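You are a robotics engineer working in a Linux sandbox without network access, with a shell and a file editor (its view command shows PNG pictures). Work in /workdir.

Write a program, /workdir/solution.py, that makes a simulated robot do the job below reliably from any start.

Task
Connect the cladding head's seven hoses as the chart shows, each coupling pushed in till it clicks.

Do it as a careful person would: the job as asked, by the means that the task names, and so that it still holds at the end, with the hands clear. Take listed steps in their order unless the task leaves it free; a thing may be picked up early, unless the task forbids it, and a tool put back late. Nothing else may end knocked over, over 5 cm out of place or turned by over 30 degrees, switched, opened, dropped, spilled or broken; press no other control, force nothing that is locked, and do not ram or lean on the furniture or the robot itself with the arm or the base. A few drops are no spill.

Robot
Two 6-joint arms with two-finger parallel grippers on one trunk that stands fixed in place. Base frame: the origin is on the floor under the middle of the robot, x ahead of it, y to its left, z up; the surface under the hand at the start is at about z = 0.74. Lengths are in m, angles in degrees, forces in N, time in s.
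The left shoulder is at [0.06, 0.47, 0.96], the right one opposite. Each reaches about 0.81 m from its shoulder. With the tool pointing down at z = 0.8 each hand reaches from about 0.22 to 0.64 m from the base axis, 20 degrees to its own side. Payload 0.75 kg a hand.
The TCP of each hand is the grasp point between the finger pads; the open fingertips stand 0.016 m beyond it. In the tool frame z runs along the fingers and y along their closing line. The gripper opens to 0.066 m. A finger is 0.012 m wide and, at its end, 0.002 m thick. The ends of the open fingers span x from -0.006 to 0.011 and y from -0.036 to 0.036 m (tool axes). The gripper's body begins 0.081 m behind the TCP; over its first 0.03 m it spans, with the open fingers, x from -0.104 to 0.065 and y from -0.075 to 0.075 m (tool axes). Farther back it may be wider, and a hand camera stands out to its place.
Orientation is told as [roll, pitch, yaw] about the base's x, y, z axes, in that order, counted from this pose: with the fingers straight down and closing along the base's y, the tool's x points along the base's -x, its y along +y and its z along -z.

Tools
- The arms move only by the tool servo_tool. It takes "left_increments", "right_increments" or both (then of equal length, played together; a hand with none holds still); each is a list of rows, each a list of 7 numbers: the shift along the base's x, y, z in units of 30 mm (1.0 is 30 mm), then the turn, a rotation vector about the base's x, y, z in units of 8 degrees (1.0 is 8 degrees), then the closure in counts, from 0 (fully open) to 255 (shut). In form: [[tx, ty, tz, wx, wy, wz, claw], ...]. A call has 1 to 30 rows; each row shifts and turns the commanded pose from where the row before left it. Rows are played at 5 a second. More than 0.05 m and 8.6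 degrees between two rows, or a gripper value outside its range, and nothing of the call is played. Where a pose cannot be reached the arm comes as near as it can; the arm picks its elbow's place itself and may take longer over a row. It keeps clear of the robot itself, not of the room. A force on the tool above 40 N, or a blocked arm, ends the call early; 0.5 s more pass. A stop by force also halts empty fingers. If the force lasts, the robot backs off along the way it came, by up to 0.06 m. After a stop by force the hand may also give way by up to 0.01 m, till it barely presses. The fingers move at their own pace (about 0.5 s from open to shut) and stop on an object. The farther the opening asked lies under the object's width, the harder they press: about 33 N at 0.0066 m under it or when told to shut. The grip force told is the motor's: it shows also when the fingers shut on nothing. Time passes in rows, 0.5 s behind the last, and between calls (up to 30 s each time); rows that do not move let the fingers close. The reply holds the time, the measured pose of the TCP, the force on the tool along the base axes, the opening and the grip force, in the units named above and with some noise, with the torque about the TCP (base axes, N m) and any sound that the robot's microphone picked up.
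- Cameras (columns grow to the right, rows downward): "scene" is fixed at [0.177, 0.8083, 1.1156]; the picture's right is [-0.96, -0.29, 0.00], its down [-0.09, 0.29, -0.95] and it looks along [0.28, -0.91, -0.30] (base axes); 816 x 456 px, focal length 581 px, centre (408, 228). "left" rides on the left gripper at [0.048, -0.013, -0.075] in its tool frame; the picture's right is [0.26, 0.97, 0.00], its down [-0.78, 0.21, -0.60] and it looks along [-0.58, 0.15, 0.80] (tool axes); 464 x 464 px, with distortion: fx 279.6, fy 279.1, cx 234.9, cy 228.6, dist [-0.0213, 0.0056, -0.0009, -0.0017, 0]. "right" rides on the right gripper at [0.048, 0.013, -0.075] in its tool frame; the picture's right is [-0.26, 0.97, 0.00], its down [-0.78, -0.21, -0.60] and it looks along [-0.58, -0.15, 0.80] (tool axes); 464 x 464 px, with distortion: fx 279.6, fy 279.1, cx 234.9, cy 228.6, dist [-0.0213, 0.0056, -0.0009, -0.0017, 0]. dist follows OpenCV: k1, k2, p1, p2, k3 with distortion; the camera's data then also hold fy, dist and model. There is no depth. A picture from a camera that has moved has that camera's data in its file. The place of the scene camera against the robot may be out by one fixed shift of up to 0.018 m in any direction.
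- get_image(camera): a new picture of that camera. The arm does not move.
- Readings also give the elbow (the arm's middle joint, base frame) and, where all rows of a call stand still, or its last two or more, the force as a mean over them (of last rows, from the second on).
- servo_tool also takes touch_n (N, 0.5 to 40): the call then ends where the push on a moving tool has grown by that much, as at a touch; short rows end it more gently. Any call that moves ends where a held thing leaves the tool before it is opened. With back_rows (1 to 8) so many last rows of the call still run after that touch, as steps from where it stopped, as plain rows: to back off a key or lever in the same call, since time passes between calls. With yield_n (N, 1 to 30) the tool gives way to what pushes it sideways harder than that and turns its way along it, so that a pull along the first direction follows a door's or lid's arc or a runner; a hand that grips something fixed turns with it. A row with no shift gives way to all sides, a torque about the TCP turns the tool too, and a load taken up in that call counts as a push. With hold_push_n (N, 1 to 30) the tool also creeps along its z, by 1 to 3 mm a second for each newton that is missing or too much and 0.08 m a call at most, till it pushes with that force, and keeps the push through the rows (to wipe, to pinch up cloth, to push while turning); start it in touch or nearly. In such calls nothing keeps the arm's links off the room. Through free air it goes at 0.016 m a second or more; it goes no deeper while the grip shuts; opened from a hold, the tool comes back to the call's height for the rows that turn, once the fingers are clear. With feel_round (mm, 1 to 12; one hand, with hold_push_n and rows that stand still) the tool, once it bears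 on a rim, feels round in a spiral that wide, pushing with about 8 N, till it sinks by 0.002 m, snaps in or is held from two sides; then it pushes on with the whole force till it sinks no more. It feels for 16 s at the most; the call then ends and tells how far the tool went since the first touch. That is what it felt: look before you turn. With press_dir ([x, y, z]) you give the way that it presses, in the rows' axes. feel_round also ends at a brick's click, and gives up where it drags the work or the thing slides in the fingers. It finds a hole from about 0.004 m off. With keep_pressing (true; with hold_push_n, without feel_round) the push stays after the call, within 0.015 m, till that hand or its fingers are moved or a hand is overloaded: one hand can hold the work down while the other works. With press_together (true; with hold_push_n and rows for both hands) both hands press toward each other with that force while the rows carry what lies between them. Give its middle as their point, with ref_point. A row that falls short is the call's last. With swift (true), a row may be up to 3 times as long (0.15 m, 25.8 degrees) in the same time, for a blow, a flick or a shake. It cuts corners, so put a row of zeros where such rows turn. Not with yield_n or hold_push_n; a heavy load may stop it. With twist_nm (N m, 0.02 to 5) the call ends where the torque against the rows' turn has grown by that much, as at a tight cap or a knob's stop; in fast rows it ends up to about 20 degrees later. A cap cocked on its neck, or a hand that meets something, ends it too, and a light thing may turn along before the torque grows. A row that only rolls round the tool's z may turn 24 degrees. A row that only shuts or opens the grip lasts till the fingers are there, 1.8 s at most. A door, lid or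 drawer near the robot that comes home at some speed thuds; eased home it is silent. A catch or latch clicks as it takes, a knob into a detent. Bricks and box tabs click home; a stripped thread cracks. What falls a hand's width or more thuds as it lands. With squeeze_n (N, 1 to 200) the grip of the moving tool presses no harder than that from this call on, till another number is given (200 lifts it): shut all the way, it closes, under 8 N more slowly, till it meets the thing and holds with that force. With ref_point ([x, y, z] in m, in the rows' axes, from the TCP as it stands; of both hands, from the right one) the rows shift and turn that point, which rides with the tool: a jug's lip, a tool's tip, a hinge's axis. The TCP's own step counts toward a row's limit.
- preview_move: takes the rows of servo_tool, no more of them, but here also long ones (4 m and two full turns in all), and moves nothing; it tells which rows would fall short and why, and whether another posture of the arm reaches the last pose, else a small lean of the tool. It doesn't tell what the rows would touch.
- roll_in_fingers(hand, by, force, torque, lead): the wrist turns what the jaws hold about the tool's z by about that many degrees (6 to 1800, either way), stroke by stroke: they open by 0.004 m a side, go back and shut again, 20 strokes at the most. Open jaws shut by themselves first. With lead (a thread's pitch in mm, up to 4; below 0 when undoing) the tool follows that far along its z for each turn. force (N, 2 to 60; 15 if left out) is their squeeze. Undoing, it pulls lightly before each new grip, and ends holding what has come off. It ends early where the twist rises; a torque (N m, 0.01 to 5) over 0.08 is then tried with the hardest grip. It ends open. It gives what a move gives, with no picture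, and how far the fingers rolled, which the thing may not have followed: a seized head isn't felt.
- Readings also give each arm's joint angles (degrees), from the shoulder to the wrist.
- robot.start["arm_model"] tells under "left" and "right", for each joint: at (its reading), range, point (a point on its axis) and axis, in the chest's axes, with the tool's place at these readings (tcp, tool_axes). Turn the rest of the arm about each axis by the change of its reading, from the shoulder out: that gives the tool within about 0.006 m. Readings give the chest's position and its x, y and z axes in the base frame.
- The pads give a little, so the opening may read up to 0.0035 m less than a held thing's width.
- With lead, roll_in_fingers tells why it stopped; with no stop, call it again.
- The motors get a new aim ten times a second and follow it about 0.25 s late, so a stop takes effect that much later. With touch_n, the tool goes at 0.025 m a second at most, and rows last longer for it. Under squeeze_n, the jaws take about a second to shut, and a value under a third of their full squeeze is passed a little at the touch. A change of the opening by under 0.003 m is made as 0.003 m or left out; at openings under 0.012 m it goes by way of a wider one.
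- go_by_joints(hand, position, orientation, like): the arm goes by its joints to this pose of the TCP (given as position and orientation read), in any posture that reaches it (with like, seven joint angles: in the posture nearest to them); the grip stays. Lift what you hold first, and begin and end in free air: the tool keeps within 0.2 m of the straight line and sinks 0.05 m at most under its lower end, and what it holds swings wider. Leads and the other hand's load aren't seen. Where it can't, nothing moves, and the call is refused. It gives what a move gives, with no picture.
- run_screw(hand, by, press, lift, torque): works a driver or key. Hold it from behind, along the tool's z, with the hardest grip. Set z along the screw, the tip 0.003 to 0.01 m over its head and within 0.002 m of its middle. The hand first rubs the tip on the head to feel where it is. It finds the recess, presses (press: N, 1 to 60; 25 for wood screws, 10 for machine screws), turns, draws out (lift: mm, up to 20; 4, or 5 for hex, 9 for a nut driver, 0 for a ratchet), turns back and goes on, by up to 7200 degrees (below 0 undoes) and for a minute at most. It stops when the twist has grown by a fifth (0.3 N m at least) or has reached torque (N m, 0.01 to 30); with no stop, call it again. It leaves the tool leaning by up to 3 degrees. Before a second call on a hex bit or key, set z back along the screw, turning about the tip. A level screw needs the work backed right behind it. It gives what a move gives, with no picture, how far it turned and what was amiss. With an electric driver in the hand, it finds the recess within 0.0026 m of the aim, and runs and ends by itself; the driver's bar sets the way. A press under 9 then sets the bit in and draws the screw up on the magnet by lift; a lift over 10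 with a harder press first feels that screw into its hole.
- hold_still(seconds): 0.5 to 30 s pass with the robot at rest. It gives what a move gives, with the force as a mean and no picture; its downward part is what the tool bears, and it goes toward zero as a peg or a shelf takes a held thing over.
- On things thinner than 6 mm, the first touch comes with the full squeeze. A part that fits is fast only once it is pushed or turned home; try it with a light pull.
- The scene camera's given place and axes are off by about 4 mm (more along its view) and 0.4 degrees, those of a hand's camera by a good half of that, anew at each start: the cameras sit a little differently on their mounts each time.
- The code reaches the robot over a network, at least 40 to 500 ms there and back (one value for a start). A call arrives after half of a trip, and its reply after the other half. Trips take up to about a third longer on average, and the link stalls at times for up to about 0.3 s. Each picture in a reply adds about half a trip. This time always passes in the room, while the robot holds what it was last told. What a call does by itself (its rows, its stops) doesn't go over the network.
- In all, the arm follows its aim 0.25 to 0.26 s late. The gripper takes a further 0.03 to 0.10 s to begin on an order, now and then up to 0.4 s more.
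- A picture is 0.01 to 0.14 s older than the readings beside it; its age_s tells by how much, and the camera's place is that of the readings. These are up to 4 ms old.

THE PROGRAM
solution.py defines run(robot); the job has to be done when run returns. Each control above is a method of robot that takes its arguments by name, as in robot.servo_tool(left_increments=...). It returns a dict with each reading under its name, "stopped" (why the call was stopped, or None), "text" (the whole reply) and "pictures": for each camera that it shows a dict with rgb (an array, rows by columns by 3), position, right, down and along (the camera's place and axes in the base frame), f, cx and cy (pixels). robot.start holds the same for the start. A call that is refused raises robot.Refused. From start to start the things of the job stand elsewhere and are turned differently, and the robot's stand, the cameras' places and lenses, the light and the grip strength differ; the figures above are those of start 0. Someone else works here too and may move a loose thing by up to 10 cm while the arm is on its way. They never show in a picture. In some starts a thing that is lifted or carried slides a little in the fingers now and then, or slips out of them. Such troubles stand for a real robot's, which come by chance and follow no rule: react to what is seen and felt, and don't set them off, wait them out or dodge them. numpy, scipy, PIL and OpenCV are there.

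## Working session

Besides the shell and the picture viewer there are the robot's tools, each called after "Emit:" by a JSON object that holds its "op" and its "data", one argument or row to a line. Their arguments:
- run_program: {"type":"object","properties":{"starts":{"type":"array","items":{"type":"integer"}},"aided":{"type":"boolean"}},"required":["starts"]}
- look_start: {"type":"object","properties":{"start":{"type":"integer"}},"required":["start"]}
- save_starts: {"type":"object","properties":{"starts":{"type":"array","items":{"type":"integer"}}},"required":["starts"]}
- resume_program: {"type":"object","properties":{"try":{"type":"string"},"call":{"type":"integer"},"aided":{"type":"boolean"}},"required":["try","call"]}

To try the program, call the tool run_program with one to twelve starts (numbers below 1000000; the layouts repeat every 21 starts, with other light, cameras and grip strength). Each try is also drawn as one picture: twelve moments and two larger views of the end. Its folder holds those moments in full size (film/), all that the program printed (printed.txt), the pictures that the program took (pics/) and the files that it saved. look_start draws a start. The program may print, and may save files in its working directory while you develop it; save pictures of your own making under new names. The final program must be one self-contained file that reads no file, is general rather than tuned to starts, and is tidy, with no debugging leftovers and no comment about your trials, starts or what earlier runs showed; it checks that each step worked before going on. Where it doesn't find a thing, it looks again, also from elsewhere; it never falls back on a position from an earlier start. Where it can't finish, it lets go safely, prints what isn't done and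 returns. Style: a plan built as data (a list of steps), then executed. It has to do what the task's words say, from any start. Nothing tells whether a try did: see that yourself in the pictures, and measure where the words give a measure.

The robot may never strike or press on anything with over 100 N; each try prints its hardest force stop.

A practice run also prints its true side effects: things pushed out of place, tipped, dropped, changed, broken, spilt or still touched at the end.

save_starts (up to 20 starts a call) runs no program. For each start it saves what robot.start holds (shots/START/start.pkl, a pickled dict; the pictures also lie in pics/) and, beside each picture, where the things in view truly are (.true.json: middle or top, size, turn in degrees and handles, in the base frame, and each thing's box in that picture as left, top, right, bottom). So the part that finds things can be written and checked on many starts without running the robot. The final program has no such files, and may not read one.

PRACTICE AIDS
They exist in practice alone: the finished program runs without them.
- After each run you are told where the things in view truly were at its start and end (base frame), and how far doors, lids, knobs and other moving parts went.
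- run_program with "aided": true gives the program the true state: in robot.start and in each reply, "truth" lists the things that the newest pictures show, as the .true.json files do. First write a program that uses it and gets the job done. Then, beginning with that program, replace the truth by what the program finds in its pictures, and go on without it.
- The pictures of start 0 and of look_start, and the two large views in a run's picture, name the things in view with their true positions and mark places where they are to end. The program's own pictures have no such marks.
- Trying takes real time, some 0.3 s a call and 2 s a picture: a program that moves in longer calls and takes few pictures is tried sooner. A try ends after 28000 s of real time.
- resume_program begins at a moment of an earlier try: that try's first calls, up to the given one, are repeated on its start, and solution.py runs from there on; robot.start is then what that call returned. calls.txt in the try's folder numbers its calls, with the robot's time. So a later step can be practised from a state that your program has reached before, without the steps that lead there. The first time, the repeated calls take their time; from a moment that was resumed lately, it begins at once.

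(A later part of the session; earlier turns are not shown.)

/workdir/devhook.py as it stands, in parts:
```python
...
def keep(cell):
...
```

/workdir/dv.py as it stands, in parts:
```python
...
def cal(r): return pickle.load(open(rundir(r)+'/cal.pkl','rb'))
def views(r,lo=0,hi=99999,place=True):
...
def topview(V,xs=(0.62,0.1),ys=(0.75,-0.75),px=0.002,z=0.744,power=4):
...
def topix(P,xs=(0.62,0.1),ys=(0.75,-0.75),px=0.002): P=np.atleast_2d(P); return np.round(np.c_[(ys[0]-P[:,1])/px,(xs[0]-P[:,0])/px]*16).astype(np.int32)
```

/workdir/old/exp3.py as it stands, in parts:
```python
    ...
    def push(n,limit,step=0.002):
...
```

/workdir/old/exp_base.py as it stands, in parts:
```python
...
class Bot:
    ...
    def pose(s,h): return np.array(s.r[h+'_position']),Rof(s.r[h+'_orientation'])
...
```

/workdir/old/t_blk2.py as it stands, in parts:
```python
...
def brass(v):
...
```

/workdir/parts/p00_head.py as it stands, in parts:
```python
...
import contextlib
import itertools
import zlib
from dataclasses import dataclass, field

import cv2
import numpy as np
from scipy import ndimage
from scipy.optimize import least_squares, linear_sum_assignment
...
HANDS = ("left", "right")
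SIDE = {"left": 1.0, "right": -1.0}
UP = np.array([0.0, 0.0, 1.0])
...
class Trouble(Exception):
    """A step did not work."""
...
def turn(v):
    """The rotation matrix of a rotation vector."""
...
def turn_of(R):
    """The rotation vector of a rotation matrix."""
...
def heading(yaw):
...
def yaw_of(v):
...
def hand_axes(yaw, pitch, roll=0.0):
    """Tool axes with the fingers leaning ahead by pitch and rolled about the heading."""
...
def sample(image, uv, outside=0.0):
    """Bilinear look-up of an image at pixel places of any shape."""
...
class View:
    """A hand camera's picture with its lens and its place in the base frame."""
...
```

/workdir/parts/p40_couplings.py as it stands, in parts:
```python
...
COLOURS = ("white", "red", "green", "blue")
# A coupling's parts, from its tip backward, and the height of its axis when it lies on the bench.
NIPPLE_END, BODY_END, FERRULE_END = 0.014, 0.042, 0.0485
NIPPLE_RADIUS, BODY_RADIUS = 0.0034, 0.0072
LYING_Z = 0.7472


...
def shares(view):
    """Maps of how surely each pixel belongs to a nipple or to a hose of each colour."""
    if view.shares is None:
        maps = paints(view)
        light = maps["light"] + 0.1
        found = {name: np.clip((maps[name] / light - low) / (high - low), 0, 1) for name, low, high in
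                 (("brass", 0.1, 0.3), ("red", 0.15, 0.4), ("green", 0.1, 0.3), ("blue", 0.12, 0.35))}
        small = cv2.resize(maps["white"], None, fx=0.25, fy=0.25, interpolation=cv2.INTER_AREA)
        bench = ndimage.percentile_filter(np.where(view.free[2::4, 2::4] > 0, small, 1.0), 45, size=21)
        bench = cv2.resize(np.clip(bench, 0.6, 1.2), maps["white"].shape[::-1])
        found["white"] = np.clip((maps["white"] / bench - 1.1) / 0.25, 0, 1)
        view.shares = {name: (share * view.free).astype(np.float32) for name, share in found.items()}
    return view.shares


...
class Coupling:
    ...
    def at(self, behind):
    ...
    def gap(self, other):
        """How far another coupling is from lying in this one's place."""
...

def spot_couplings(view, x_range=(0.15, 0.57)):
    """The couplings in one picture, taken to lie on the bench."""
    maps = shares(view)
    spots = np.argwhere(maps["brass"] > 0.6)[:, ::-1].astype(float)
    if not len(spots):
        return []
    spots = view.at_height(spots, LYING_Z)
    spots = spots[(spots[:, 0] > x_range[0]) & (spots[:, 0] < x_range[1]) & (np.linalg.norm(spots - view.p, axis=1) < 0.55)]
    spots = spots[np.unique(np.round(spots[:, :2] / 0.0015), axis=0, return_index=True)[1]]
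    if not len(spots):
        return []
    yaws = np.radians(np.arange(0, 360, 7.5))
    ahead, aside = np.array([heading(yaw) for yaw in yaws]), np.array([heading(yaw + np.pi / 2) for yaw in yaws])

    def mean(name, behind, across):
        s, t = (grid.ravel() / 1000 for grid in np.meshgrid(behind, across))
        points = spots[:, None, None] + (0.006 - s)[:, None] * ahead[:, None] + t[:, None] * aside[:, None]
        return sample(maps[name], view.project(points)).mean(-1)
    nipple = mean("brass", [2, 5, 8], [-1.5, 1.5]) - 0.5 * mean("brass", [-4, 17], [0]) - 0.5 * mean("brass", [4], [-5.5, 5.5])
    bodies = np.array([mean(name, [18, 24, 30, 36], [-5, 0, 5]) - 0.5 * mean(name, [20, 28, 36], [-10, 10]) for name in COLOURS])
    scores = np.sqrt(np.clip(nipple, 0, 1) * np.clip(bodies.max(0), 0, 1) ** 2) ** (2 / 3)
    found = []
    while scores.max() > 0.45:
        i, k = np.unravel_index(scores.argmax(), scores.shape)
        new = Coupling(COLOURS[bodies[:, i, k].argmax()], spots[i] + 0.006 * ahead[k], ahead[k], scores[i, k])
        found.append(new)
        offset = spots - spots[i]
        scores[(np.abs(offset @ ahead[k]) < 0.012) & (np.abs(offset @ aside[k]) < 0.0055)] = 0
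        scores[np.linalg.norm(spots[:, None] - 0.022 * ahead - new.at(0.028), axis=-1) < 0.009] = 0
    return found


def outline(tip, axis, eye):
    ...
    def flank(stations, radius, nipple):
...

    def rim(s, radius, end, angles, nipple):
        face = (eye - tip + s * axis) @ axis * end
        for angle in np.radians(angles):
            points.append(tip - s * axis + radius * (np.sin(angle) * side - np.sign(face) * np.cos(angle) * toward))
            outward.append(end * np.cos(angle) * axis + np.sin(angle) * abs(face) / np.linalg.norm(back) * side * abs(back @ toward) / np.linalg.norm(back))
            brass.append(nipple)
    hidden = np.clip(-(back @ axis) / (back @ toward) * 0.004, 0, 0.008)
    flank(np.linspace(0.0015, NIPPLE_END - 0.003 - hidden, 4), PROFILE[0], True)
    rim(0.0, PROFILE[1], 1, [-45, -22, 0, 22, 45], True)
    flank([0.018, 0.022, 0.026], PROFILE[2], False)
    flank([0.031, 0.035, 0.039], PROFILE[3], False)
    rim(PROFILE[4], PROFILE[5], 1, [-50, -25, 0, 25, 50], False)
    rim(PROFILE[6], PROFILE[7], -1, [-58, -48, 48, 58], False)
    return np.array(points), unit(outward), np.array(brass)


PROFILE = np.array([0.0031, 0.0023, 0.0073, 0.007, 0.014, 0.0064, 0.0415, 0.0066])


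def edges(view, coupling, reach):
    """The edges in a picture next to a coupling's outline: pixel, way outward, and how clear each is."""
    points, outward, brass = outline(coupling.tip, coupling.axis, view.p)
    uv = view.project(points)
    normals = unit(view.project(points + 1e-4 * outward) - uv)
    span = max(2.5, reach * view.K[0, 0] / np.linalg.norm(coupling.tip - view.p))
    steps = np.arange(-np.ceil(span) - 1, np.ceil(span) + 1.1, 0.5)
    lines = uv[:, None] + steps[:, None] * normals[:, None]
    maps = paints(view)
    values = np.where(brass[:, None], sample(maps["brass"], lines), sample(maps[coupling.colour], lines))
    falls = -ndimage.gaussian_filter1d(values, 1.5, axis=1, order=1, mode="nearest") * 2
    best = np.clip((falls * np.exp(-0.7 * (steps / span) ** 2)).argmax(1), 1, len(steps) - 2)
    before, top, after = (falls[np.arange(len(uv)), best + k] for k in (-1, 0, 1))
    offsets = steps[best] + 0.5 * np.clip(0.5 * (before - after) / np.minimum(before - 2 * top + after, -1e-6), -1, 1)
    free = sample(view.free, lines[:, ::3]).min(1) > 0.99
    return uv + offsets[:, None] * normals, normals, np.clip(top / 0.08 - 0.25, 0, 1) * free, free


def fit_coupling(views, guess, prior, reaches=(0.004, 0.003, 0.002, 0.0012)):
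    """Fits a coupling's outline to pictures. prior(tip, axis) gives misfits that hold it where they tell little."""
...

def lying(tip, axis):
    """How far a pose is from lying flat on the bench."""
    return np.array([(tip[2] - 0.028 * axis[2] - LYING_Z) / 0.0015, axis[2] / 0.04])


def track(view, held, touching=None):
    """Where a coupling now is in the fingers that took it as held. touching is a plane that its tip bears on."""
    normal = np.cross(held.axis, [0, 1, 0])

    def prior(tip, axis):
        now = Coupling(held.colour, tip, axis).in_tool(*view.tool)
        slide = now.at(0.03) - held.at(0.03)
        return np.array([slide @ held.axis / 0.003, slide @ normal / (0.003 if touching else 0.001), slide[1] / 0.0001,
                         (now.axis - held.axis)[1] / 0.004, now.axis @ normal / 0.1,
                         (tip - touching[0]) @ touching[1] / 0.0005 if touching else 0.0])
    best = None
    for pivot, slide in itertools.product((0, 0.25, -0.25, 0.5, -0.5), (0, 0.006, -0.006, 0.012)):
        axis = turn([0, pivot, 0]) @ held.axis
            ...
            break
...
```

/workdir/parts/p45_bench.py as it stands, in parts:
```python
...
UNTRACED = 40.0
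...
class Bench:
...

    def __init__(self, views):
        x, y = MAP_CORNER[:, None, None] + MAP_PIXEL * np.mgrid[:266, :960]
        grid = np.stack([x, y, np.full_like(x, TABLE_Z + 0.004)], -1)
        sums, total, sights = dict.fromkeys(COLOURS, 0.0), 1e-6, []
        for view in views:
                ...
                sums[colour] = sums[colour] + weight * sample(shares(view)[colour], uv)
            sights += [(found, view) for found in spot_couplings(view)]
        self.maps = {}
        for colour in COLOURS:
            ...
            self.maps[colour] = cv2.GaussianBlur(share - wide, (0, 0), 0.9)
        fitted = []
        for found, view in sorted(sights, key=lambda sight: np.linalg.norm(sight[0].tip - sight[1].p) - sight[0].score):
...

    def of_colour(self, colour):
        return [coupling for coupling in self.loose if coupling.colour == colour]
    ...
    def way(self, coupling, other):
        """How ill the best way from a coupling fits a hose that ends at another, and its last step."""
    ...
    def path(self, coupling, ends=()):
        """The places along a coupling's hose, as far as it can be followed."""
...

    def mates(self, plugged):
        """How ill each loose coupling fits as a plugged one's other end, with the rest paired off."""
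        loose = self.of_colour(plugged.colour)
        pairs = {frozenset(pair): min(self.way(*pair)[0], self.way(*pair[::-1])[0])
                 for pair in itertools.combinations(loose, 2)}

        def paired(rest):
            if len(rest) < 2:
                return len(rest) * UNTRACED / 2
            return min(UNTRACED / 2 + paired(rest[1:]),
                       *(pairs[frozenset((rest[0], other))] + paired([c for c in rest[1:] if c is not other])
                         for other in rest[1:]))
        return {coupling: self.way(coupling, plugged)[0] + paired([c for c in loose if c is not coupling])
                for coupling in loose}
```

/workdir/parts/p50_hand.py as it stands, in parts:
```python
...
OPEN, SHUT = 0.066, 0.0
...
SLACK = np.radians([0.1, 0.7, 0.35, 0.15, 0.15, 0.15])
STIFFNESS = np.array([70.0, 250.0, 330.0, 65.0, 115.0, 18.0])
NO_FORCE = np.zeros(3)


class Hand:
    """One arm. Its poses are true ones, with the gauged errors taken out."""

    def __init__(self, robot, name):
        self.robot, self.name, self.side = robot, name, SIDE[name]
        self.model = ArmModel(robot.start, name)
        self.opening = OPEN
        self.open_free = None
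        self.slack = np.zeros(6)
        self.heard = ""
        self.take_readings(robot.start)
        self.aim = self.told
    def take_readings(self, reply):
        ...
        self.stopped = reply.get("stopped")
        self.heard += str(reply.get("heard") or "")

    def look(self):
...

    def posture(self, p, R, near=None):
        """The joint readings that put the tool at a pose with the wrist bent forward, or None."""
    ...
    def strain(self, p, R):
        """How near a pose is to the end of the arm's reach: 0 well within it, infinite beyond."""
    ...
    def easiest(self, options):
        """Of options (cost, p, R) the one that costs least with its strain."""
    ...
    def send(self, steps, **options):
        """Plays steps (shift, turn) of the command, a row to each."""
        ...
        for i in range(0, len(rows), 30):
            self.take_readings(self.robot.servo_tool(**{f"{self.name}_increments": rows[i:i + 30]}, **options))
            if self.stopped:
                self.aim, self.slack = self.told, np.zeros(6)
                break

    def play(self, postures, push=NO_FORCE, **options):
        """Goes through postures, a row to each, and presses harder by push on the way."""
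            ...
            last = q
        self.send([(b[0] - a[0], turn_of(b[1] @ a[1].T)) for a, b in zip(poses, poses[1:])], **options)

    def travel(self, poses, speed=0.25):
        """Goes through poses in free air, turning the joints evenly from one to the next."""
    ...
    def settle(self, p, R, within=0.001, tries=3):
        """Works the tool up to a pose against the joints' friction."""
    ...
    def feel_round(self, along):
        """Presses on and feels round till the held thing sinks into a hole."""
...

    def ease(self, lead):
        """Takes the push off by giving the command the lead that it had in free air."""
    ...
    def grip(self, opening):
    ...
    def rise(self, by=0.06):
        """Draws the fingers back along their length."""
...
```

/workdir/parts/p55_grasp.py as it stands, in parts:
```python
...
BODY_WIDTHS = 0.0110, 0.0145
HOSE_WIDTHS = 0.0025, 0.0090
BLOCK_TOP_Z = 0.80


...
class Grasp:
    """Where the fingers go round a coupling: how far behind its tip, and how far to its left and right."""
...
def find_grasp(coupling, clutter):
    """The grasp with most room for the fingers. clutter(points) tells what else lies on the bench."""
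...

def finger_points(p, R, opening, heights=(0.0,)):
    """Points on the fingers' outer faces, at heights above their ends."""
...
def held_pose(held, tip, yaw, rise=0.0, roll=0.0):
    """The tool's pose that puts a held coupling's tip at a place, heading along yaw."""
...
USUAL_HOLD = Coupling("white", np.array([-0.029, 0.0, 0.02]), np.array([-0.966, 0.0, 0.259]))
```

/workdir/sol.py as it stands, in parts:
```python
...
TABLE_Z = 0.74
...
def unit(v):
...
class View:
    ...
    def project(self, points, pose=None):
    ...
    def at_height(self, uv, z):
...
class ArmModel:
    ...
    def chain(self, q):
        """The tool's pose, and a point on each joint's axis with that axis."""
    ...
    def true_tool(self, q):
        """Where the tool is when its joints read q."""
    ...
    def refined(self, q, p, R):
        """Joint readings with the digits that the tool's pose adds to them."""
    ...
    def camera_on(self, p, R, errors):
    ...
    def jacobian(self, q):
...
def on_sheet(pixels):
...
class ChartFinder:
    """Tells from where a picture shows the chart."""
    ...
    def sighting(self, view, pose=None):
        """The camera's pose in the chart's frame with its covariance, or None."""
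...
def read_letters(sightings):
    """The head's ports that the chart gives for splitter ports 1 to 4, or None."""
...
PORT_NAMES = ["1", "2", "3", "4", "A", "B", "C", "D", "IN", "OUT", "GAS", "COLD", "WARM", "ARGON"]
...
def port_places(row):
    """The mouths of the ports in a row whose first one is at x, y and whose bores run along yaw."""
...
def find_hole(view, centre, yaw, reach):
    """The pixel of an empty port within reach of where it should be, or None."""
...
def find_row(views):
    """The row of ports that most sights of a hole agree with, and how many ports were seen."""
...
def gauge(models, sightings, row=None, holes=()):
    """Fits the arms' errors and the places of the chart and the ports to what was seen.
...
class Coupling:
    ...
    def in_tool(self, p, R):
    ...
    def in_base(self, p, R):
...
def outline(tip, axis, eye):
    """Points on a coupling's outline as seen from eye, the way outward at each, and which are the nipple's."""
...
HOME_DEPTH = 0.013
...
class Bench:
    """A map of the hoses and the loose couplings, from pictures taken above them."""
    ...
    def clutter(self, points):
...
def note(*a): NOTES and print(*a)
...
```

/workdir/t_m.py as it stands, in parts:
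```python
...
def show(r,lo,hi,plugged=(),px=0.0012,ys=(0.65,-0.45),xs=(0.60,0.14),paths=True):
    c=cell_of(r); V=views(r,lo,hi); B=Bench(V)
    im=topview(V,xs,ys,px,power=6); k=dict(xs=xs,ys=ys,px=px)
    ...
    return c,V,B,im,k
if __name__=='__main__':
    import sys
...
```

```bash
cd /workdir && cp -r parts old/parts_014 && python3 - <<'EOF'
import re
s=open('parts/p40_couplings.py').read()
s=s.replace('''NIPPLE_END, BODY_END, FERRULE_END = 0.014, 0.042, 0.0485
NIPPLE_RADIUS, BODY_RADIUS = 0.0034, 0.0072
LYING_Z = 0.7472
''','''NIPPLE_END, BODY_END, FERRULE_END = 0.014, 0.0415, 0.0485
LYING_Z = 0.7472
''')
s=s.replace('''        small = cv2.resize(maps["white"]''','''        # Where a red hose crosses a green one, their colours mix to that of brass.
        red, green = (cv2.dilate(found[name], np.ones((7, 7))) for name in ("red", "green"))
        found["brass"] = found["brass"] * (1 - red * green)
        small = cv2.resize(maps["white"]''')
a=s.index('def spot_couplings'); b=s.index('    yaws = np.radians(np.arange(0, 360, 7.5))')
s=s[:a]+'''def spot_couplings(view, z=LYING_Z):
    """The couplings in one picture, taken to lie level at a height."""
    maps = shares(view)
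    spots = np.argwhere(maps["brass"] > 0.6)[:, ::-1].astype(float)
    if len(spots):
        spots = view.at_height(spots, z)
        spots = spots[(spots[:, 0] > 0.15) & (spots[:, 0] < 0.62) & (np.linalg.norm(spots - view.p, axis=1) < 0.55)]
    if not len(spots):
        return []
    spots = spots[np.unique(np.round(spots[:, :2] / 0.0015), axis=0, return_index=True)[1]]
'''+s[b:]
s=s.replace('''    nipple = mean("brass", [2, 5, 8], [-1.5, 1.5]) - 0.5 * mean("brass", [-4, 17], [0]) - 0.5 * mean("brass", [4], [-5.5, 5.5])
    bodies = np.array([mean(name, [18, 24, 30, 36], [-5, 0, 5]) - 0.5 * mean(name, [20, 28, 36], [-10, 10]) for name in COLOURS])
''','''    nipple = (mean("brass", [2, 5, 8], [-1.5, 1.5])
              - 0.5 * mean("brass", [-4, 17], [0]) - 0.5 * mean("brass", [4], [-5.5, 5.5]))
    bodies = np.array([mean(name, [18, 24, 30, 36], [-5, 0, 5]) - 0.5 * mean(name, [20, 28, 36], [-10, 10])
                       for name in COLOURS])
''')
a=s.index('    def rim(s, radius'); b=s.index('def edges(')
s=s[:a]+'''    def rim(s, radius, end, angles, nipple):
        face = (eye - tip + s * axis) @ axis * end
        flatness = abs(face * (back @ toward)) / (back @ back)
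        for angle in np.radians(angles):
            points.append(tip - s * axis + radius * (np.sin(angle) * side - np.sign(face) * np.cos(angle) * toward))
            outward.append(end * np.cos(angle) * axis + flatness * np.sin(angle) * side)
            brass.append(nipple)
    hidden = np.clip(-(back @ axis) / (back @ toward) * 0.004, 0, 0.008)
    flank(np.linspace(0.0015, NIPPLE_END - 0.003 - hidden, 4), 0.0031, True)
    rim(0.0, 0.0023, 1, [-45, -22, 0, 22, 45], True)
    flank([0.018, 0.022, 0.026], 0.0073, False)
    flank([0.031, 0.035, 0.039], 0.007, False)
    rim(NIPPLE_END, 0.0064, 1, [-50, -25, 0, 25, 50], False)
    rim(BODY_END, 0.0066, -1, [-58, -48, 48, 58], False)
    return np.array(points), unit(outward), np.array(brass)


'''+s[b:]
a=s.index('def lying('); b=s.index('def track(')
s=s[:a]+'''def lying(z=LYING_Z, slope=0.0, spread=0.0015):
    """A prior for the height of a coupling's middle and for its slope."""
    return lambda tip, axis: np.array([tip[2] - MIDDLE * axis[2] - z, (axis[2] - slope) / 27]) / spread


def lying_like(coupling, spread):
    return lying(coupling.at(MIDDLE)[2], coupling.axis[2], spread)


def seen_twice(sight, other):
    """The coupling that two sights (coupling, view) show if it lies on top of something, or None."""
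    (a, first), (b, second) = sight, other
    if first is second or a.colour != b.colour or a.axis @ b.axis < 0.8 or a.gap(b) > 0.06:
        return None
    places = []
    for behind in (0.005, 0.035):
        rays = unit([a.at(behind) - first.p, b.at(behind) - second.p])
        lengths = np.linalg.lstsq(rays.T * [1, -1], second.p - first.p, rcond=None)[0]
        near = np.array([first.p, second.p]) + lengths[:, None] * rays
        if np.linalg.norm(near[0] - near[1]) > 0.006 or not TABLE_Z < near[0, 2] < TABLE_Z + 0.055:
            return None
        places.append(near.mean(0))
    axis = unit(places[0] - places[1])
    guess = Coupling(a.colour, places[0] + 0.005 * axis, axis)
    found = fit_coupling([first, second], guess, lying_like(guess, 0.01))
    return found if found.score > TRUSTED and abs(found.axis[2]) < 0.6 else None


def find_couplings(views, possible):
    """The loose couplings in some pictures. possible(coupling) tells where one can lie."""
    sights = [(found, view) for view in views for found in spot_couplings(view) if possible(found)]
    fitted = []
    for found, view in sorted(sights, key=lambda sight: np.linalg.norm(sight[0].tip - sight[1].p) - sight[0].score):
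        if all(found.gap(known) > 0.011 or known.score < TRUSTED for known, _ in fitted):
            fitted.append((fit_coupling([view], found, lying(), reaches=(0.003, 0.002)), view))
    lone = [(found, view) for found, view in fitted
            if all(other is view or sight.gap(found) > 0.006 for sight, other in sights)]
    raised = [found for pair in itertools.combinations(lone, 2) if (found := seen_twice(*pair))]
    level = [found for found, view in fitted if found.score > 0.3 and all(
        np.linalg.norm(view.project(found.at(0.02)) - view.project(known.at(0.02))) > 7 for known in raised)]
    loose = []
    for found in sorted(raised + level, key=lambda found: -found.score):
        if all(found.gap(known) > 0.008 and np.linalg.norm(found.at(0.007) - known.at(0.007)) > 0.005
               for known in loose):
            loose.append(found)
    return loose


'''+s[b:]
s=s.replace('NIPPLE_END, BODY_END, FERRULE_END = 0.014, 0.0415, 0.0485\nLYING_Z = 0.7472\n','NIPPLE_END, MIDDLE, BODY_END, FERRULE_END = 0.014, 0.028, 0.0415, 0.0485\nLYING_Z = 0.7472\n# The share of its outline that pictures have to show for a coupling to be trusted.\nTRUSTED = 0.48\n')
s=s.replace('new.at(0.028)','new.at(MIDDLE)')
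open('parts/p40_couplings.py','w').write(s)

s=open('parts/p45_bench.py').read()
s=s.replace('def __init__(self, views):','def __init__(self, views, possible):')
s=s.replace('''sums, total, sights = dict.fromkeys(COLOURS, 0.0), 1e-6, []''','''sums, total = dict.fromkeys(COLOURS, 0.0), 1e-6''')
s=s.replace('''            sights += [(found, view) for found in spot_couplings(view)]
''','')
a=s.index('        fitted = []'); b=s.index('    def of_colour')
s=s[:a]+'''        self.loose, self.ways = find_couplings(views, possible), {}

'''+s[b:]
a=s.index('    def mates(')
s=s[:a]+'''    def mates(self, plugged):
        """How ill each loose coupling fits as a plugged one's other end, with the rest paired off."""
        loose = self.of_colour(plugged.colour)
        trusted = [coupling for coupling in loose if coupling.score > TRUSTED][:9]
        pairs = {frozenset(pair): min(self.way(*pair)[0], self.way(*pair[::-1])[0])
                 for pair in itertools.combinations(trusted, 2)}

        def paired(rest):
            if len(rest) < 2:
                return len(rest) * UNTRACED / 2
            return min(UNTRACED / 2 + paired(rest[1:]),
                       *(pairs[frozenset((rest[0], other))] + paired([c for c in rest[1:] if c is not other])
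                         for other in rest[1:]))
        rests = {coupling: paired([c for c in trusted if c is not coupling]) for coupling in loose}
        return {coupling: min(self.way(coupling, plugged)[0], 25.0) + 0.3 * (rest - min(rests.values()))
                for coupling, rest in rests.items()}
'''
open('parts/p45_bench.py','w').write(s)
EOF
python3 - <<'EOF'
import sys; sys.path.insert(0,'/workdir')
import os; os.chdir('/workdir')
from dv import *
V=views('014_start15',967,980); print([v.n for v in V])
C=cal('014_start15'); print(C['row'])
im=topview(V,(0.68,0.44),(0.5,-0.45),0.0007,z=0.80,power=6)
for P in port_places(C['row']):
    a=topix(P,(0.68,0.44),(0.5,-0.45),0.0007)[0]; cv2.circle(im,tuple(a.tolist()),32,(0,255,255),-1,cv2.LINE_AA,4)
cv2.imwrite('tmp/a.png',im); print(im.shape)
EOF
```

```text
[968, 970, 972, 973, 975, 977]
[ 0.5417  0.3163 -0.0053]
(343, 1358, 3)
```

View /workdir/tmp/a.png

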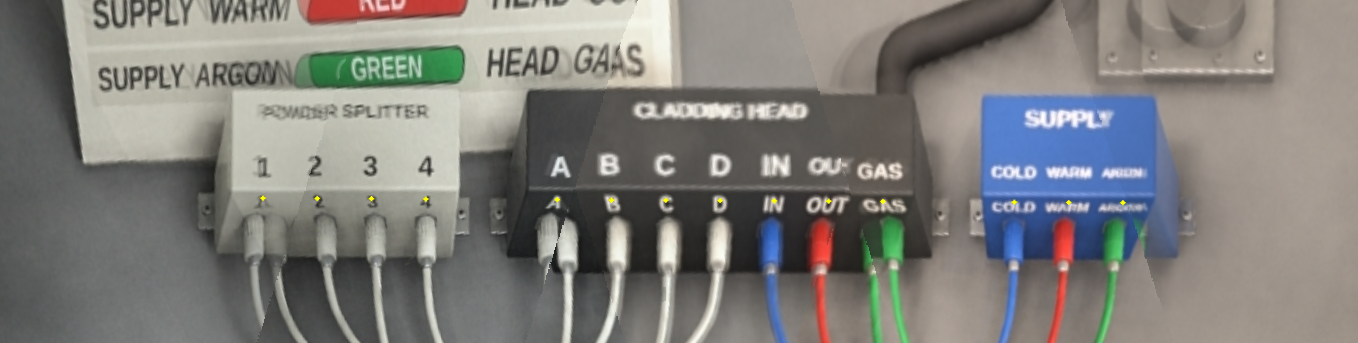

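```bash
cd /workdir && python3 - <<'EOF'
s=open('parts/p50_hand.py').read()
s=s.replace('''NO_FORCE = np.zeros(3)
''','''NO_FORCE = np.zeros(3)
# The first joint is the weakest: it gives no more once it trails its command by this much.
MOST_LAG = np.radians(6.3)
PADS = np.array([0.0034, 0.0, 0.0095])
''')
s=s.replace('''    def __init__(self, robot, name):
        self.robot, self.name, self.side = robot, name, SIDE[name]
''','''    def __init__(self, robot, name, heard):
        self.robot, self.name, self.side, self.heard = robot, name, SIDE[name], heard
''')
s=s.replace('''        self.heard = ""
''','')
s=s.replace('''        self.heard += str(reply.get("heard") or "")
''','''        self.heard.update(re.findall(r"\\w+", str(reply.get("heard") or "")))
''')
s=s.replace('''        self.open_free = None
''','''        self.lens = View(robot.start["pictures"][name], name, None)
        self.open_free = None
''')
s=s.replace('''    def posture(self''','''    def would_see(self, p, R, points):
        """The share of some points that the camera would show past the open fingers."""
        uv = self.lens.project(points, self.model.camera_on(p, R, self.model.errors))
        return sample(self.open_free, uv).mean()

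    def posture(self''')
s=s.replace('''            self.take_readings(self.robot.servo_tool(**{f"{self.name}_increments": rows[i:i + 30]}, **options))
''','''            try:
                self.take_readings(self.robot.servo_tool(**{f"{self.name}_increments": rows[i:i + 30]}, **options))
            except self.robot.Refused as refusal:
                self.aim = self.told
                raise Trouble(f"a move was refused ({refusal})") from refusal
''')
s=s.replace('''        self.send([(b[0] - a[0], turn_of(b[1] @ a[1].T)) for a, b in zip(poses, poses[1:])], **options)

''','''        self.send(steps_between(poses), **options)

''')
s=s.replace('''class Hand:
''','''def steps_between(poses):
    return [(b[0] - a[0], turn_of(b[1] @ a[1].T)) for a, b in zip(poses, poses[1:])]


class Hand:
''')
s=s.replace('''    def ease(self''','''    def spare_push(self, along):
        """How much harder the arm can push."""
        lever = self.model.jacobian(self.q)[:3, 0]
        lag = abs(lever @ self.lead()[0]) / (lever @ lever)
        return (MOST_LAG - lag) * STIFFNESS[0] / max(abs(lever @ along), 0.05)

    def rock(self, along):
        """Rolls the pads to and fro about a line through them and keeps up the push."""
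        spin = 0.12 * along
        swing = np.linalg.lstsq(self.model.jacobian(self.q), np.r_[np.cross(self.R @ PADS, spin), spin], rcond=1e-3)[0]
        swing *= min(1.0, 0.3 / np.abs(swing).max())
        swing += np.clip(4 * swing, -SLACK, SLACK)
        aim = self.model.refined(self.q, *self.aim)
        self.send(steps_between([self.model.chain(aim + way * swing) for way in (0, 1, 1, -1, -1, 1, 1, -1, -1, 0)]))

    def ease(self''')
open('parts/p50_hand.py','w').write(s)
s=open('parts/p00_head.py').read()
s=s.replace('import itertools\nimport zlib\nfrom dataclasses import dataclass, field\n','import itertools\nimport re\nimport zlib\nfrom dataclasses import dataclass, field\nfrom functools import partial\nfrom typing import Callable\n')
open('parts/p00_head.py','w').write(s)
s=open('parts/p55_grasp.py').read()
s=s.replace('BLOCK_TOP_Z = 0.80\n','')
s=s.replace('''def finger_points''','''OPEN_GRASP = Grasp(0.03, 0.015, 0.015, 0.0)


def finger_points''')
open('parts/p55_grasp.py','w').write(s)
EOF
cat > parts/p60_cell.py <<'EOF'
# ---------------------------------------------------------------- the work place

BLOCK_TOP_Z = 0.80
BLOCK_END = 0.023
# Where a hand looks at the chart from: x, y (to its own side) and z, then in degrees
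# its turn away from the chart, its pitch and its roll.
GAUGING = [(0.36, 0.30, 1.00, 0, 0, 0), (0.42, 0.36, 0.86, 25, 10, -20), (0.44, 0.20, 0.85, -20, 15, 20),
           (0.33, 0.12, 0.98, 15, 20, 15), (0.43, 0.03, 0.85, 10, 25, -20), (0.38, 0.02, 0.92, -15, 0, -25),
           (0.34, 0.22, 0.87, 0, 10, 0)]
# Where a hand looks down from: x, y (to its own side) and pitch in degrees. It rests at the last one.
SURVEY = [(0.28, 0.04, -12), (0.33, 0.22, -18), (0.34, 0.41, -18)]
SECOND_SURVEY = [(0.34, 0.11, -5), (0.40, 0.31, -12), (0.36, 0.52, -15)]


def finger_free(views):
    """The part of a hand's pictures that its open fingers leave free."""
    brightest = np.max([view.rgb.max(2) / np.percentile(view.grey, 75) for view in views], 0)
    dark = cv2.morphologyEx((brightest < 0.55).astype(np.uint8), cv2.MORPH_OPEN, np.ones((5, 5)))
    return 1 - cv2.dilate(dark, np.ones((5, 5))).astype(np.float32)


class Cell:
    """The robot at its bench, with what it has found out about it."""

    def __init__(self, robot):
        self.heard = set()
        self.hands = {name: Hand(robot, name, self.heard) for name in HANDS}
        self.models = {name: hand.model for name, hand in self.hands.items()}
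        self.chart_views, self.sightings = [], []
        self.row = self.along = self.ports = self.letters = None
        self.plugged = {}  # the coupling that sits in each port, home or not
        self.clicked = set()
        self.doubtful = {}  # ports that have to be looked at, with the colour that they may hold
        self.missed = []  # loose couplings that a hand failed to take up
        self.checked = False

    def other(self, hand):
        return self.hands[HANDS[1 - HANDS.index(hand.name)]]

    @staticmethod
    def station(hand, x, y, pitch):
        return np.array([x, hand.side * y, 0.98]), hand_axes(0, np.radians(pitch))

    def resting(self, hand):
        return np.linalg.norm(self.station(hand, *SURVEY[-1])[0] - hand.p) < 0.03

    def rest(self, hand):
        if not self.resting(hand):
            hand.opening = OPEN
            hand.travel([self.station(hand, *SURVEY[-1])], speed=0.35)

    def call(self, hand):
        """Makes way for a hand."""
        self.rest(self.other(hand))
        return hand

    def sight_chart(self, hand, shift):
        """Looks at the chart and the ports in many postures."""
        finder, views, middle = ChartFinder(), [], np.array([0.76, 0.12, 0.0])
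        for x, y, z, away, pitch, roll in GAUGING:
            p = np.array([x, hand.side * y, z]) + shift
            yaw = 0.75 * yaw_of(middle - p) + hand.side * np.radians(away)
            R = hand_axes(yaw, np.radians(pitch), hand.side * np.radians(roll))
            if np.isinf(hand.strain(p, R)):
                continue
            hand.travel([(p, R)])
            views.append(hand.look())
            found = finder.sighting(views[-1])
            if found:
                self.sightings.append((views[-1], *found))
                p, R = found[0]
                middle = views[-1].p + views[-1].R @ R.T @ (on_sheet([210, 120]) - p)
        hand.open_free = finger_free(views)
        for view in views:
            view.free = hand.open_free
        self.chart_views += views

    def gauge_arms(self, attempt):
        """Finds the arms' errors and the ports from sights of the chart and the ports, and reads the chart."""
        for hand in self.hands.values():
            self.sight_chart(self.call(hand), min(attempt, 1) * 0.025 * (heading(2.0 * attempt) + 0.5 * UP))
        if any(sum(view.hand == name for view, _, _ in self.sightings) < 4 for name in HANDS):
            raise Trouble("the chart was not seen often enough")

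        def fit(*ports):
            _, row, badness = gauge(self.models, self.sightings, *ports)
            for view in self.chart_views:
                self.models[view.hand].place(view)
            for hand in self.hands.values():
                hand.p, hand.R = hand.model.true_tool(hand.q)
            return row, badness
        fit()
        row, seen = find_row(self.chart_views)
        if seen < 11:
            raise Trouble("the ports were not found")
        for reach in (0.007, 0.003):
            holes = [(view, i, uv) for view in self.chart_views for i, port in enumerate(port_places(row))
                     if np.linalg.norm(port - view.p) < 0.33
                     and (uv := find_hole(view, port, row[2], reach)) is not None]
            row, badness = fit(row, holes)
        note("gauge", len(self.chart_views), [sum(s[0].hand == h for s in self.sightings) for h in HANDS], "seen", seen, "holes", len(holes), "bad", np.percentile(badness, [50, 90, 100]), "row", row)
        if len(holes) < 18 or np.median(badness) > 1.2:
            raise Trouble("the sights of the chart and the ports don't agree")
        self.row, self.along, self.ports = row, heading(row[2]), dict(zip(PORT_NAMES, port_places(row)))
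        self.letters = read_letters(self.sightings)
        if self.letters is None:
            raise Trouble("the chart can't be read")
        keep(self)

    def by_blocks(self, points, ahead, aside):
        """Which points lie farther than ahead beyond the ports' mouths, and within aside of a block."""
        offsets = points[..., None, :] - np.array(list(self.ports.values()))
        return ((offsets[..., 0, :] @ self.along > ahead)
                & (np.abs(offsets @ np.cross(UP, self.along)).min(-1) < BLOCK_END + aside))

    def can_lie(self, coupling):
        return not self.by_blocks(coupling.tip, 0.014, 0.02)

    def seated(self, port, colour, depth=HOME_DEPTH):
        """A coupling as it sits in a port."""
        return Coupling(colour, self.ports[port] + depth * self.along, self.along)

    def survey(self, closely=False):
        """Looks over the whole bench."""
        stations = sorted(SURVEY + SECOND_SURVEY * closely, key=lambda station: station[1])
        first, second = sorted(self.hands.values(), key=lambda hand: abs(hand.p[1]) + hand.p[2])
        views = []
        for hand, order in ((first, stations), (second, stations[::-1])):
            self.call(hand).opening = OPEN
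            for station in order:
                p, R = self.station(hand, *station)
                if np.linalg.norm(p - hand.p) > 0.03:
                    hand.travel([(p, R)], speed=0.35)
                views.append(hand.look())
        note("SURVEY", [v.n for v in views])
        return Bench(views, self.can_lie)

    def in_port(self, view, port, colour):
        """The coupling that a picture shows in a port, or None."""
        def prior(tip, axis):
            off = tip - self.ports[port]
            return np.r_[(off - self.along * (off @ self.along)) / 0.0007, (axis - self.along) / 0.04]
        found = max((fit_coupling([view], self.seated(port, colour, depth), prior)
                     for depth in (0.004, 0.0085, HOME_DEPTH)), key=lambda found: found.score)
        note("      in port", port, round(self.depth_in(port, found) * 1000, 1), round(found.score, 2))
        return found if found.score > 0.15 else None

    def depth_in(self, port, coupling):
        return (coupling.tip - self.ports[port]) @ self.along

    def look_at_port(self, port):
        """A picture of a port from as steeply above as a hand can get."""
        options = []
        for hand in self.hands.values():
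            poses = []
            for pitch, roll, back in itertools.product((0, 15, 30), (0, 15, 30), (0.02, 0.04, 0.06)):
                R = hand_axes(self.row[2], np.radians(pitch), -hand.side * np.radians(roll))
                p = self.ports[port] - back * self.along - 0.065 * R[:, 2]
                poses.append((pitch / 15 + roll / 30 + back / 0.02, p, R))
            options.append((*hand.easiest(sorted(poses, key=lambda pose: pose[0])), hand))
        _, p, R, hand = min(options, key=lambda option: option[0])
        self.call(hand).opening = OPEN
        hand.travel([(p, R)])
        return hand.look()

    def inspect(self):
        """Looks at the ports that are in doubt, and notes what they hold."""
        if "pop" in self.heard:
            self.heard.discard("pop")
            self.doubtful.update({port: coupling.colour for port, coupling in self.plugged.items()})
        for port in sorted(self.doubtful, key=PORT_NAMES.index):
            view, colour = self.look_at_port(port), self.doubtful.pop(port)
            found = self.in_port(view, port, colour)
            if find_hole(view, self.ports[port], self.row[2], 0.003) is not None:
                self.plugged.pop(port, None)
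                self.clicked.discard(port)
                note("EMPTY", port)
            elif found and port not in self.clicked:
                self.plugged[port] = found


EOF
cat > parts/p70_handling.py <<'EOF'
# ---------------------------------------------------------------- taking up, carrying and putting down

def fingers_clear(cell, p, R, opening):
    """Whether the fingers keep off the blocks and the plugged couplings."""
    points = finger_points(p, R, opening, np.arange(0, 0.07, 0.007))
    if (cell.by_blocks(points, -0.003, 0.015) & (points[:, 2] < BLOCK_TOP_Z + 0.004)).any():
        return False
    for port, coupling in cell.plugged.items():
        body = (cell.seated(port, coupling.colour).at(np.arange(0.015, 0.07, 0.005)) - p) @ R
        height = 0.016 - body[:, 2]
        if ((height > -0.009) & (np.abs(body[:, 0] - PADS[0]) < 0.014 + 0.15 * height)
                & (np.abs(body[:, 1]) < opening / 2 + 0.01 + 0.43 * height)).any():
            return False
    return True


def grasp_pose(cell, hand, coupling, grasp):
    """The cost and the tool's pose for a grasp; the cost is infinite where the hand can't get at it."""
    held, opening, options = coupling.at(grasp.hold), grasp.left + grasp.right, []
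    for pitch, roll in itertools.product((15, 21, 9, 27), (0, 10, -10)):
        R = hand_axes(yaw_of(coupling.axis), np.radians(pitch) + np.arcsin(coupling.axis[2]), np.radians(roll))
        z = max(TABLE_Z + 0.0012, held[2] - 0.0062) - finger_points(0, R, opening)[:, 2].min()
        p = held + R[:, 2] * (z - held[2]) / R[2, 2] + R[:, 1] * (grasp.left - grasp.right) / 2
        if fingers_clear(cell, p, R, opening):
            options.append((grasp.cost + abs(pitch - 16) / 10 + abs(roll) / 8, p, R))
    return hand.easiest(options)


def reach_for(cell, hand, coupling, grasp):
    _, p, R = grasp_pose(cell, hand, coupling, grasp)
    if p is None:
        raise Trouble("the fingers can't get at the coupling")
    return p, R


def look_closely(cell, hand, coupling, grasp):
    """Looks at a loose coupling from the side and from just above. Gives its pose and the last view."""
    hand.opening, views = OPEN, []
    for above, shifts in ((0.085, (0.045, -0.045, 0.03, -0.03, 0.0)), (0.04, (0.0,))):
        p, R = reach_for(cell, hand, coupling, grasp)
        aside, rim = np.sign(R[1, 1] * hand.side) * R[:, 1], outline(coupling.tip, coupling.axis, p + UP)[0]
        places = [p - above * R[:, 2] + shift * aside for shift in shifts]
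        hand.travel([hand.easiest((0.4 * i + 8 * (1 - hand.would_see(place, R, rim)), place, R)
                                  for i, place in enumerate(places))[1:]])
        view = hand.look()
        if views:
            found = fit_coupling(views + [view], coupling, lying_like(coupling, 0.005))
        else:
            guesses = [coupling] + [found for found in spot_couplings(view, coupling.at(MIDDLE)[2])
                                    if found.colour == coupling.colour and found.gap(coupling) < 0.014]
            found = max((fit_coupling([view], guess, lying_like(coupling, 0.0015)) for guess in guesses),
                        key=lambda found: found.score)
        note("   close", found.tip, round(found.axis[2], 2), round(found.score, 2))
        if found.score > 0.3:
            coupling = found
            views.append(view)
    if view not in views:
        raise Trouble("the coupling is no longer where it lay")
    if abs(coupling.axis[2]) < 0.07 and abs(coupling.at(MIDDLE)[2] - LYING_Z) < 0.0035:
        coupling = fit_coupling(views, coupling, lying(spread=0.0003))
    return coupling, view


def take_up(cell, hand, coupling, grasp):
    """Takes a loose coupling by its body and tells how it lies in the fingers."""
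    cell.missed.append(coupling)
    coupling, view = look_closely(cell, cell.call(hand), coupling, grasp)
    grasp = find_grasp(coupling, lambda points: sum(
        sample(shares(view)[colour], view.project(points)) for colour in COLOURS))
    note("take", hand.name, coupling.colour, coupling.tip, round(np.degrees(yaw_of(coupling.axis))), "slope", round(coupling.axis[2], 2), "score", round(coupling.score, 2), "hold", grasp.hold, round(grasp.left, 3), round(grasp.right, 3))
    p, R = reach_for(cell, hand, coupling, grasp)
    hand.opening = grasp.left + grasp.right
    for above in (0.022, 0.013, 0.005, 0.0):
        hand.step(p - above * R[:, 2], R, rows=2)
        if hand.stopped or (p - hand.p) @ R[:, 2] > above + 0.007:
            raise Trouble("the fingers met something on their way down")
    note("   down", ((hand.p - p) * 1000).round(1), hand.force)
    hand.grip(SHUT)
    if not BODY_WIDTHS[0] < hand.width < BODY_WIDTHS[1]:
        raise Trouble("the fingers missed the coupling's body")
    view = hand.look()
    p, R = view.tool
    axis = unit(coupling.axis - R[:, 1] * (coupling.axis @ R[:, 1]))
    between = Coupling(coupling.colour, coupling.tip - R[:, 1] * ((coupling.tip - p) @ R[:, 1]), axis)
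    held = fit_coupling([view], between, lying_like(between, 0.0004)).in_tool(p, R)
    note("   held", hand.width, (held.tip * 1000).round(1), held.axis.round(3), round(held.score, 2))
    if held.score < 0.25:
        raise Trouble("the coupling can't be made out in the fingers")
    cell.missed.pop()
    hand.rise()
    check_hold(hand)
    return held


def check_hold(hand):
    if hand.width < BODY_WIDTHS[0]:
        raise Trouble("the coupling slipped out of the fingers")


def carrying(hand, held, tip, rise=0, yaw=0.0):
    """The cost and pose of carrying a coupling at a place, turned as little from yaw as the reach allows."""
    options = [(inward / 15 + roll / 15 + more / 10,
                *held_pose(held, np.array(tip), yaw - hand.side * np.radians(inward), np.radians(rise + more),
                           -hand.side * np.radians(roll)))
               for inward, roll, more in itertools.product((0, 20, 40), (0, 15, 30), (0, 15, 30))]
    return hand.easiest(sorted(options, key=lambda option: option[0]))


def laying(hand, held, y, side):
    """The costs and poses that lay a hanging hose down with its free end to one side of y."""
    return [carrying(hand, held, [x, y + side * aside, z], rise) for x, aside, z, rise in
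            ((0.395, 0.16, 1.175, 25), (0.395, 0.16, 1.09, 20), (0.385, 0.08, 0.995, 10), (0.405, 0.02, 0.89, 0))]


def landing(y, side):
    """About where the free end comes to lie when a hose is laid down like that."""
    return Coupling("white", np.array([0.31, y + side * 0.18, LYING_Z]), heading(side * np.pi / 2))


def hang_and_lay(hand, held, y, side):
    """Lifts a whole hose off the bench by one end, and lays its other end down to one side of y."""
    x0, y0, _ = held.in_base(hand.p, hand.R).tip
    inward = hand.side * max(hand.side * y0, 0.06)
    way = [carrying(hand, held, [(x0 + 0.4) / 2, (y0 + inward) / 2, 0.97], 10),
           carrying(hand, held, [0.4, inward, 1.175], 25)]
    down = laying(hand, held, y, side)
    hand.travel([pose[1:] for pose in way + down[:1]], speed=0.18)
    check_hold(hand)
    hand.travel([pose[1:] for pose in down[1:]], speed=0.15)
    check_hold(hand)


def carry(hand, held, y):
    """Carries the end of a hose whose other end is plugged over to y."""
    now = held.in_base(hand.p, hand.R)
    way = [carrying(hand, held, [(now.tip[0] + 0.4) / 2, now.tip[1], 0.88], yaw=yaw_of(now.axis) * 0.7),
           carrying(hand, held, [0.42, (now.tip[1] + 3 * y) / 4, 0.88])]
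    hand.travel([pose[1:] for pose in way if np.isfinite(pose[0])], speed=0.15)
    check_hold(hand)


def setting_down(hand, held, place):
    return hand.easiest((roll / 15, *held_pose(held, place.tip + 0.008 * UP, yaw_of(place.axis), 0.0,
                                               -hand.side * np.radians(roll))) for roll in (0, 10, 20, 28))


def put_down(hand, held, place):
    """Lays a held coupling on the bench and lets it go."""
    _, p, R = setting_down(hand, held, place)
    if p is None:
        raise Trouble("a place is out of reach")
    hand.travel([(p + 0.04 * UP, R), (p, R)], speed=0.1)
    hand.grip(0.026)
    hand.rise(0.08)


def passing_place(giver, bench):
    """A clear place where one hand can put a coupling down for the other."""
    ring = np.array([radius * heading(yaw) for radius in (0.008, 0.02, 0.032) for yaw in np.arange(12) * np.pi / 6])

    def cost(place):
        return (0.5 * setting_down(giver, USUAL_HOLD, place)[0] + 12 * bench.clutter(place.at(MIDDLE) + ring).mean()
                + abs(abs(place.tip[1]) - 0.09) / 0.04)
    return min((Coupling("white", np.array([x, -giver.side * y, LYING_Z]), heading(-giver.side * np.radians(35)))
                for x, y in itertools.product(np.arange(0.36, 0.45, 0.02), np.arange(0.03, 0.13, 0.015))), key=cost)


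def let_go(cell, hand):
    """Puts down the coupling that a hand carries, opens the hand and takes it up."""
    if hand.opening == SHUT and hand.width > HOSE_WIDTHS[1] and hand.p[2] > TABLE_Z + 0.03:
        place = np.array([0.42, hand.side * max(hand.side * hand.p[1], 0.05), LYING_Z])
        with contextlib.suppress(Trouble):
            hand.step(hand.p - 0.025 * cell.along, hand.R, rows=3)
            put_down(hand, USUAL_HOLD, Coupling("white", place, heading(0.0)))
    with contextlib.suppress(Trouble):
        if hand.opening == SHUT:
            hand.grip(0.024)
        if hand.p[2] < 0.83:
            hand.rise()


EOF
cat > parts/p80_plugging.py <<'EOF'
# ---------------------------------------------------------------- plugging

# The tries at a port: how far above its middle the nipple is aimed, and whether it is felt in.
ENTRIES = [(0.0004, False), (0.0011, False), (0.0004, True), (-0.0005, False), (0.0004, True)]
MOST_PUSH = 32.0


def plugging(cell, hand, held, port):
    """The cost of plugging a held coupling into a port, and the tool's axes for it."""
    tip = cell.ports[port] + 0.009 * cell.along
    return hand.easiest((roll / 12, *held_pose(held, tip, cell.row[2], 0.0, -hand.side * np.radians(roll)))
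                        for roll in (0, 7, 14, 20, 25, 30))[::2]


def plug_costs(cell, port):
    return {hand: plugging(cell, hand, USUAL_HOLD, port)[0] for hand in cell.hands.values()}


def line_up(cell, hand, held, port):
    """Brings a held coupling in front of a port, and gives the tool's pose at which its tip enters."""
    now, mouth, along = held, cell.ports[port], cell.along
    for gap in (0.028, 0.013, 0.013):
        R = plugging(cell, hand, now, port)[1]
        if R is None:
            raise Trouble("the port is out of reach with this hold")
        p = mouth - gap * along - R @ now.tip
        if np.linalg.norm(p - hand.p) > 0.04:
            hand.travel([(p - 0.035 * along + 0.035 * UP, R), (p - 0.008 * along + 0.004 * UP, R)], speed=0.12)
        hand.step(p - 0.004 * along, R, rows=2)
        hand.step(p, R)
        check_hold(hand)
        view = hand.look()
        last, now = now, track(view, held)
        pixel = find_hole(view, cell.ports[port], cell.row[2], 0.004)
        if pixel is not None:
            ray = view.rays(pixel)[0]
            mouth = view.p + ray * ((cell.ports[port] - view.p) @ ray)
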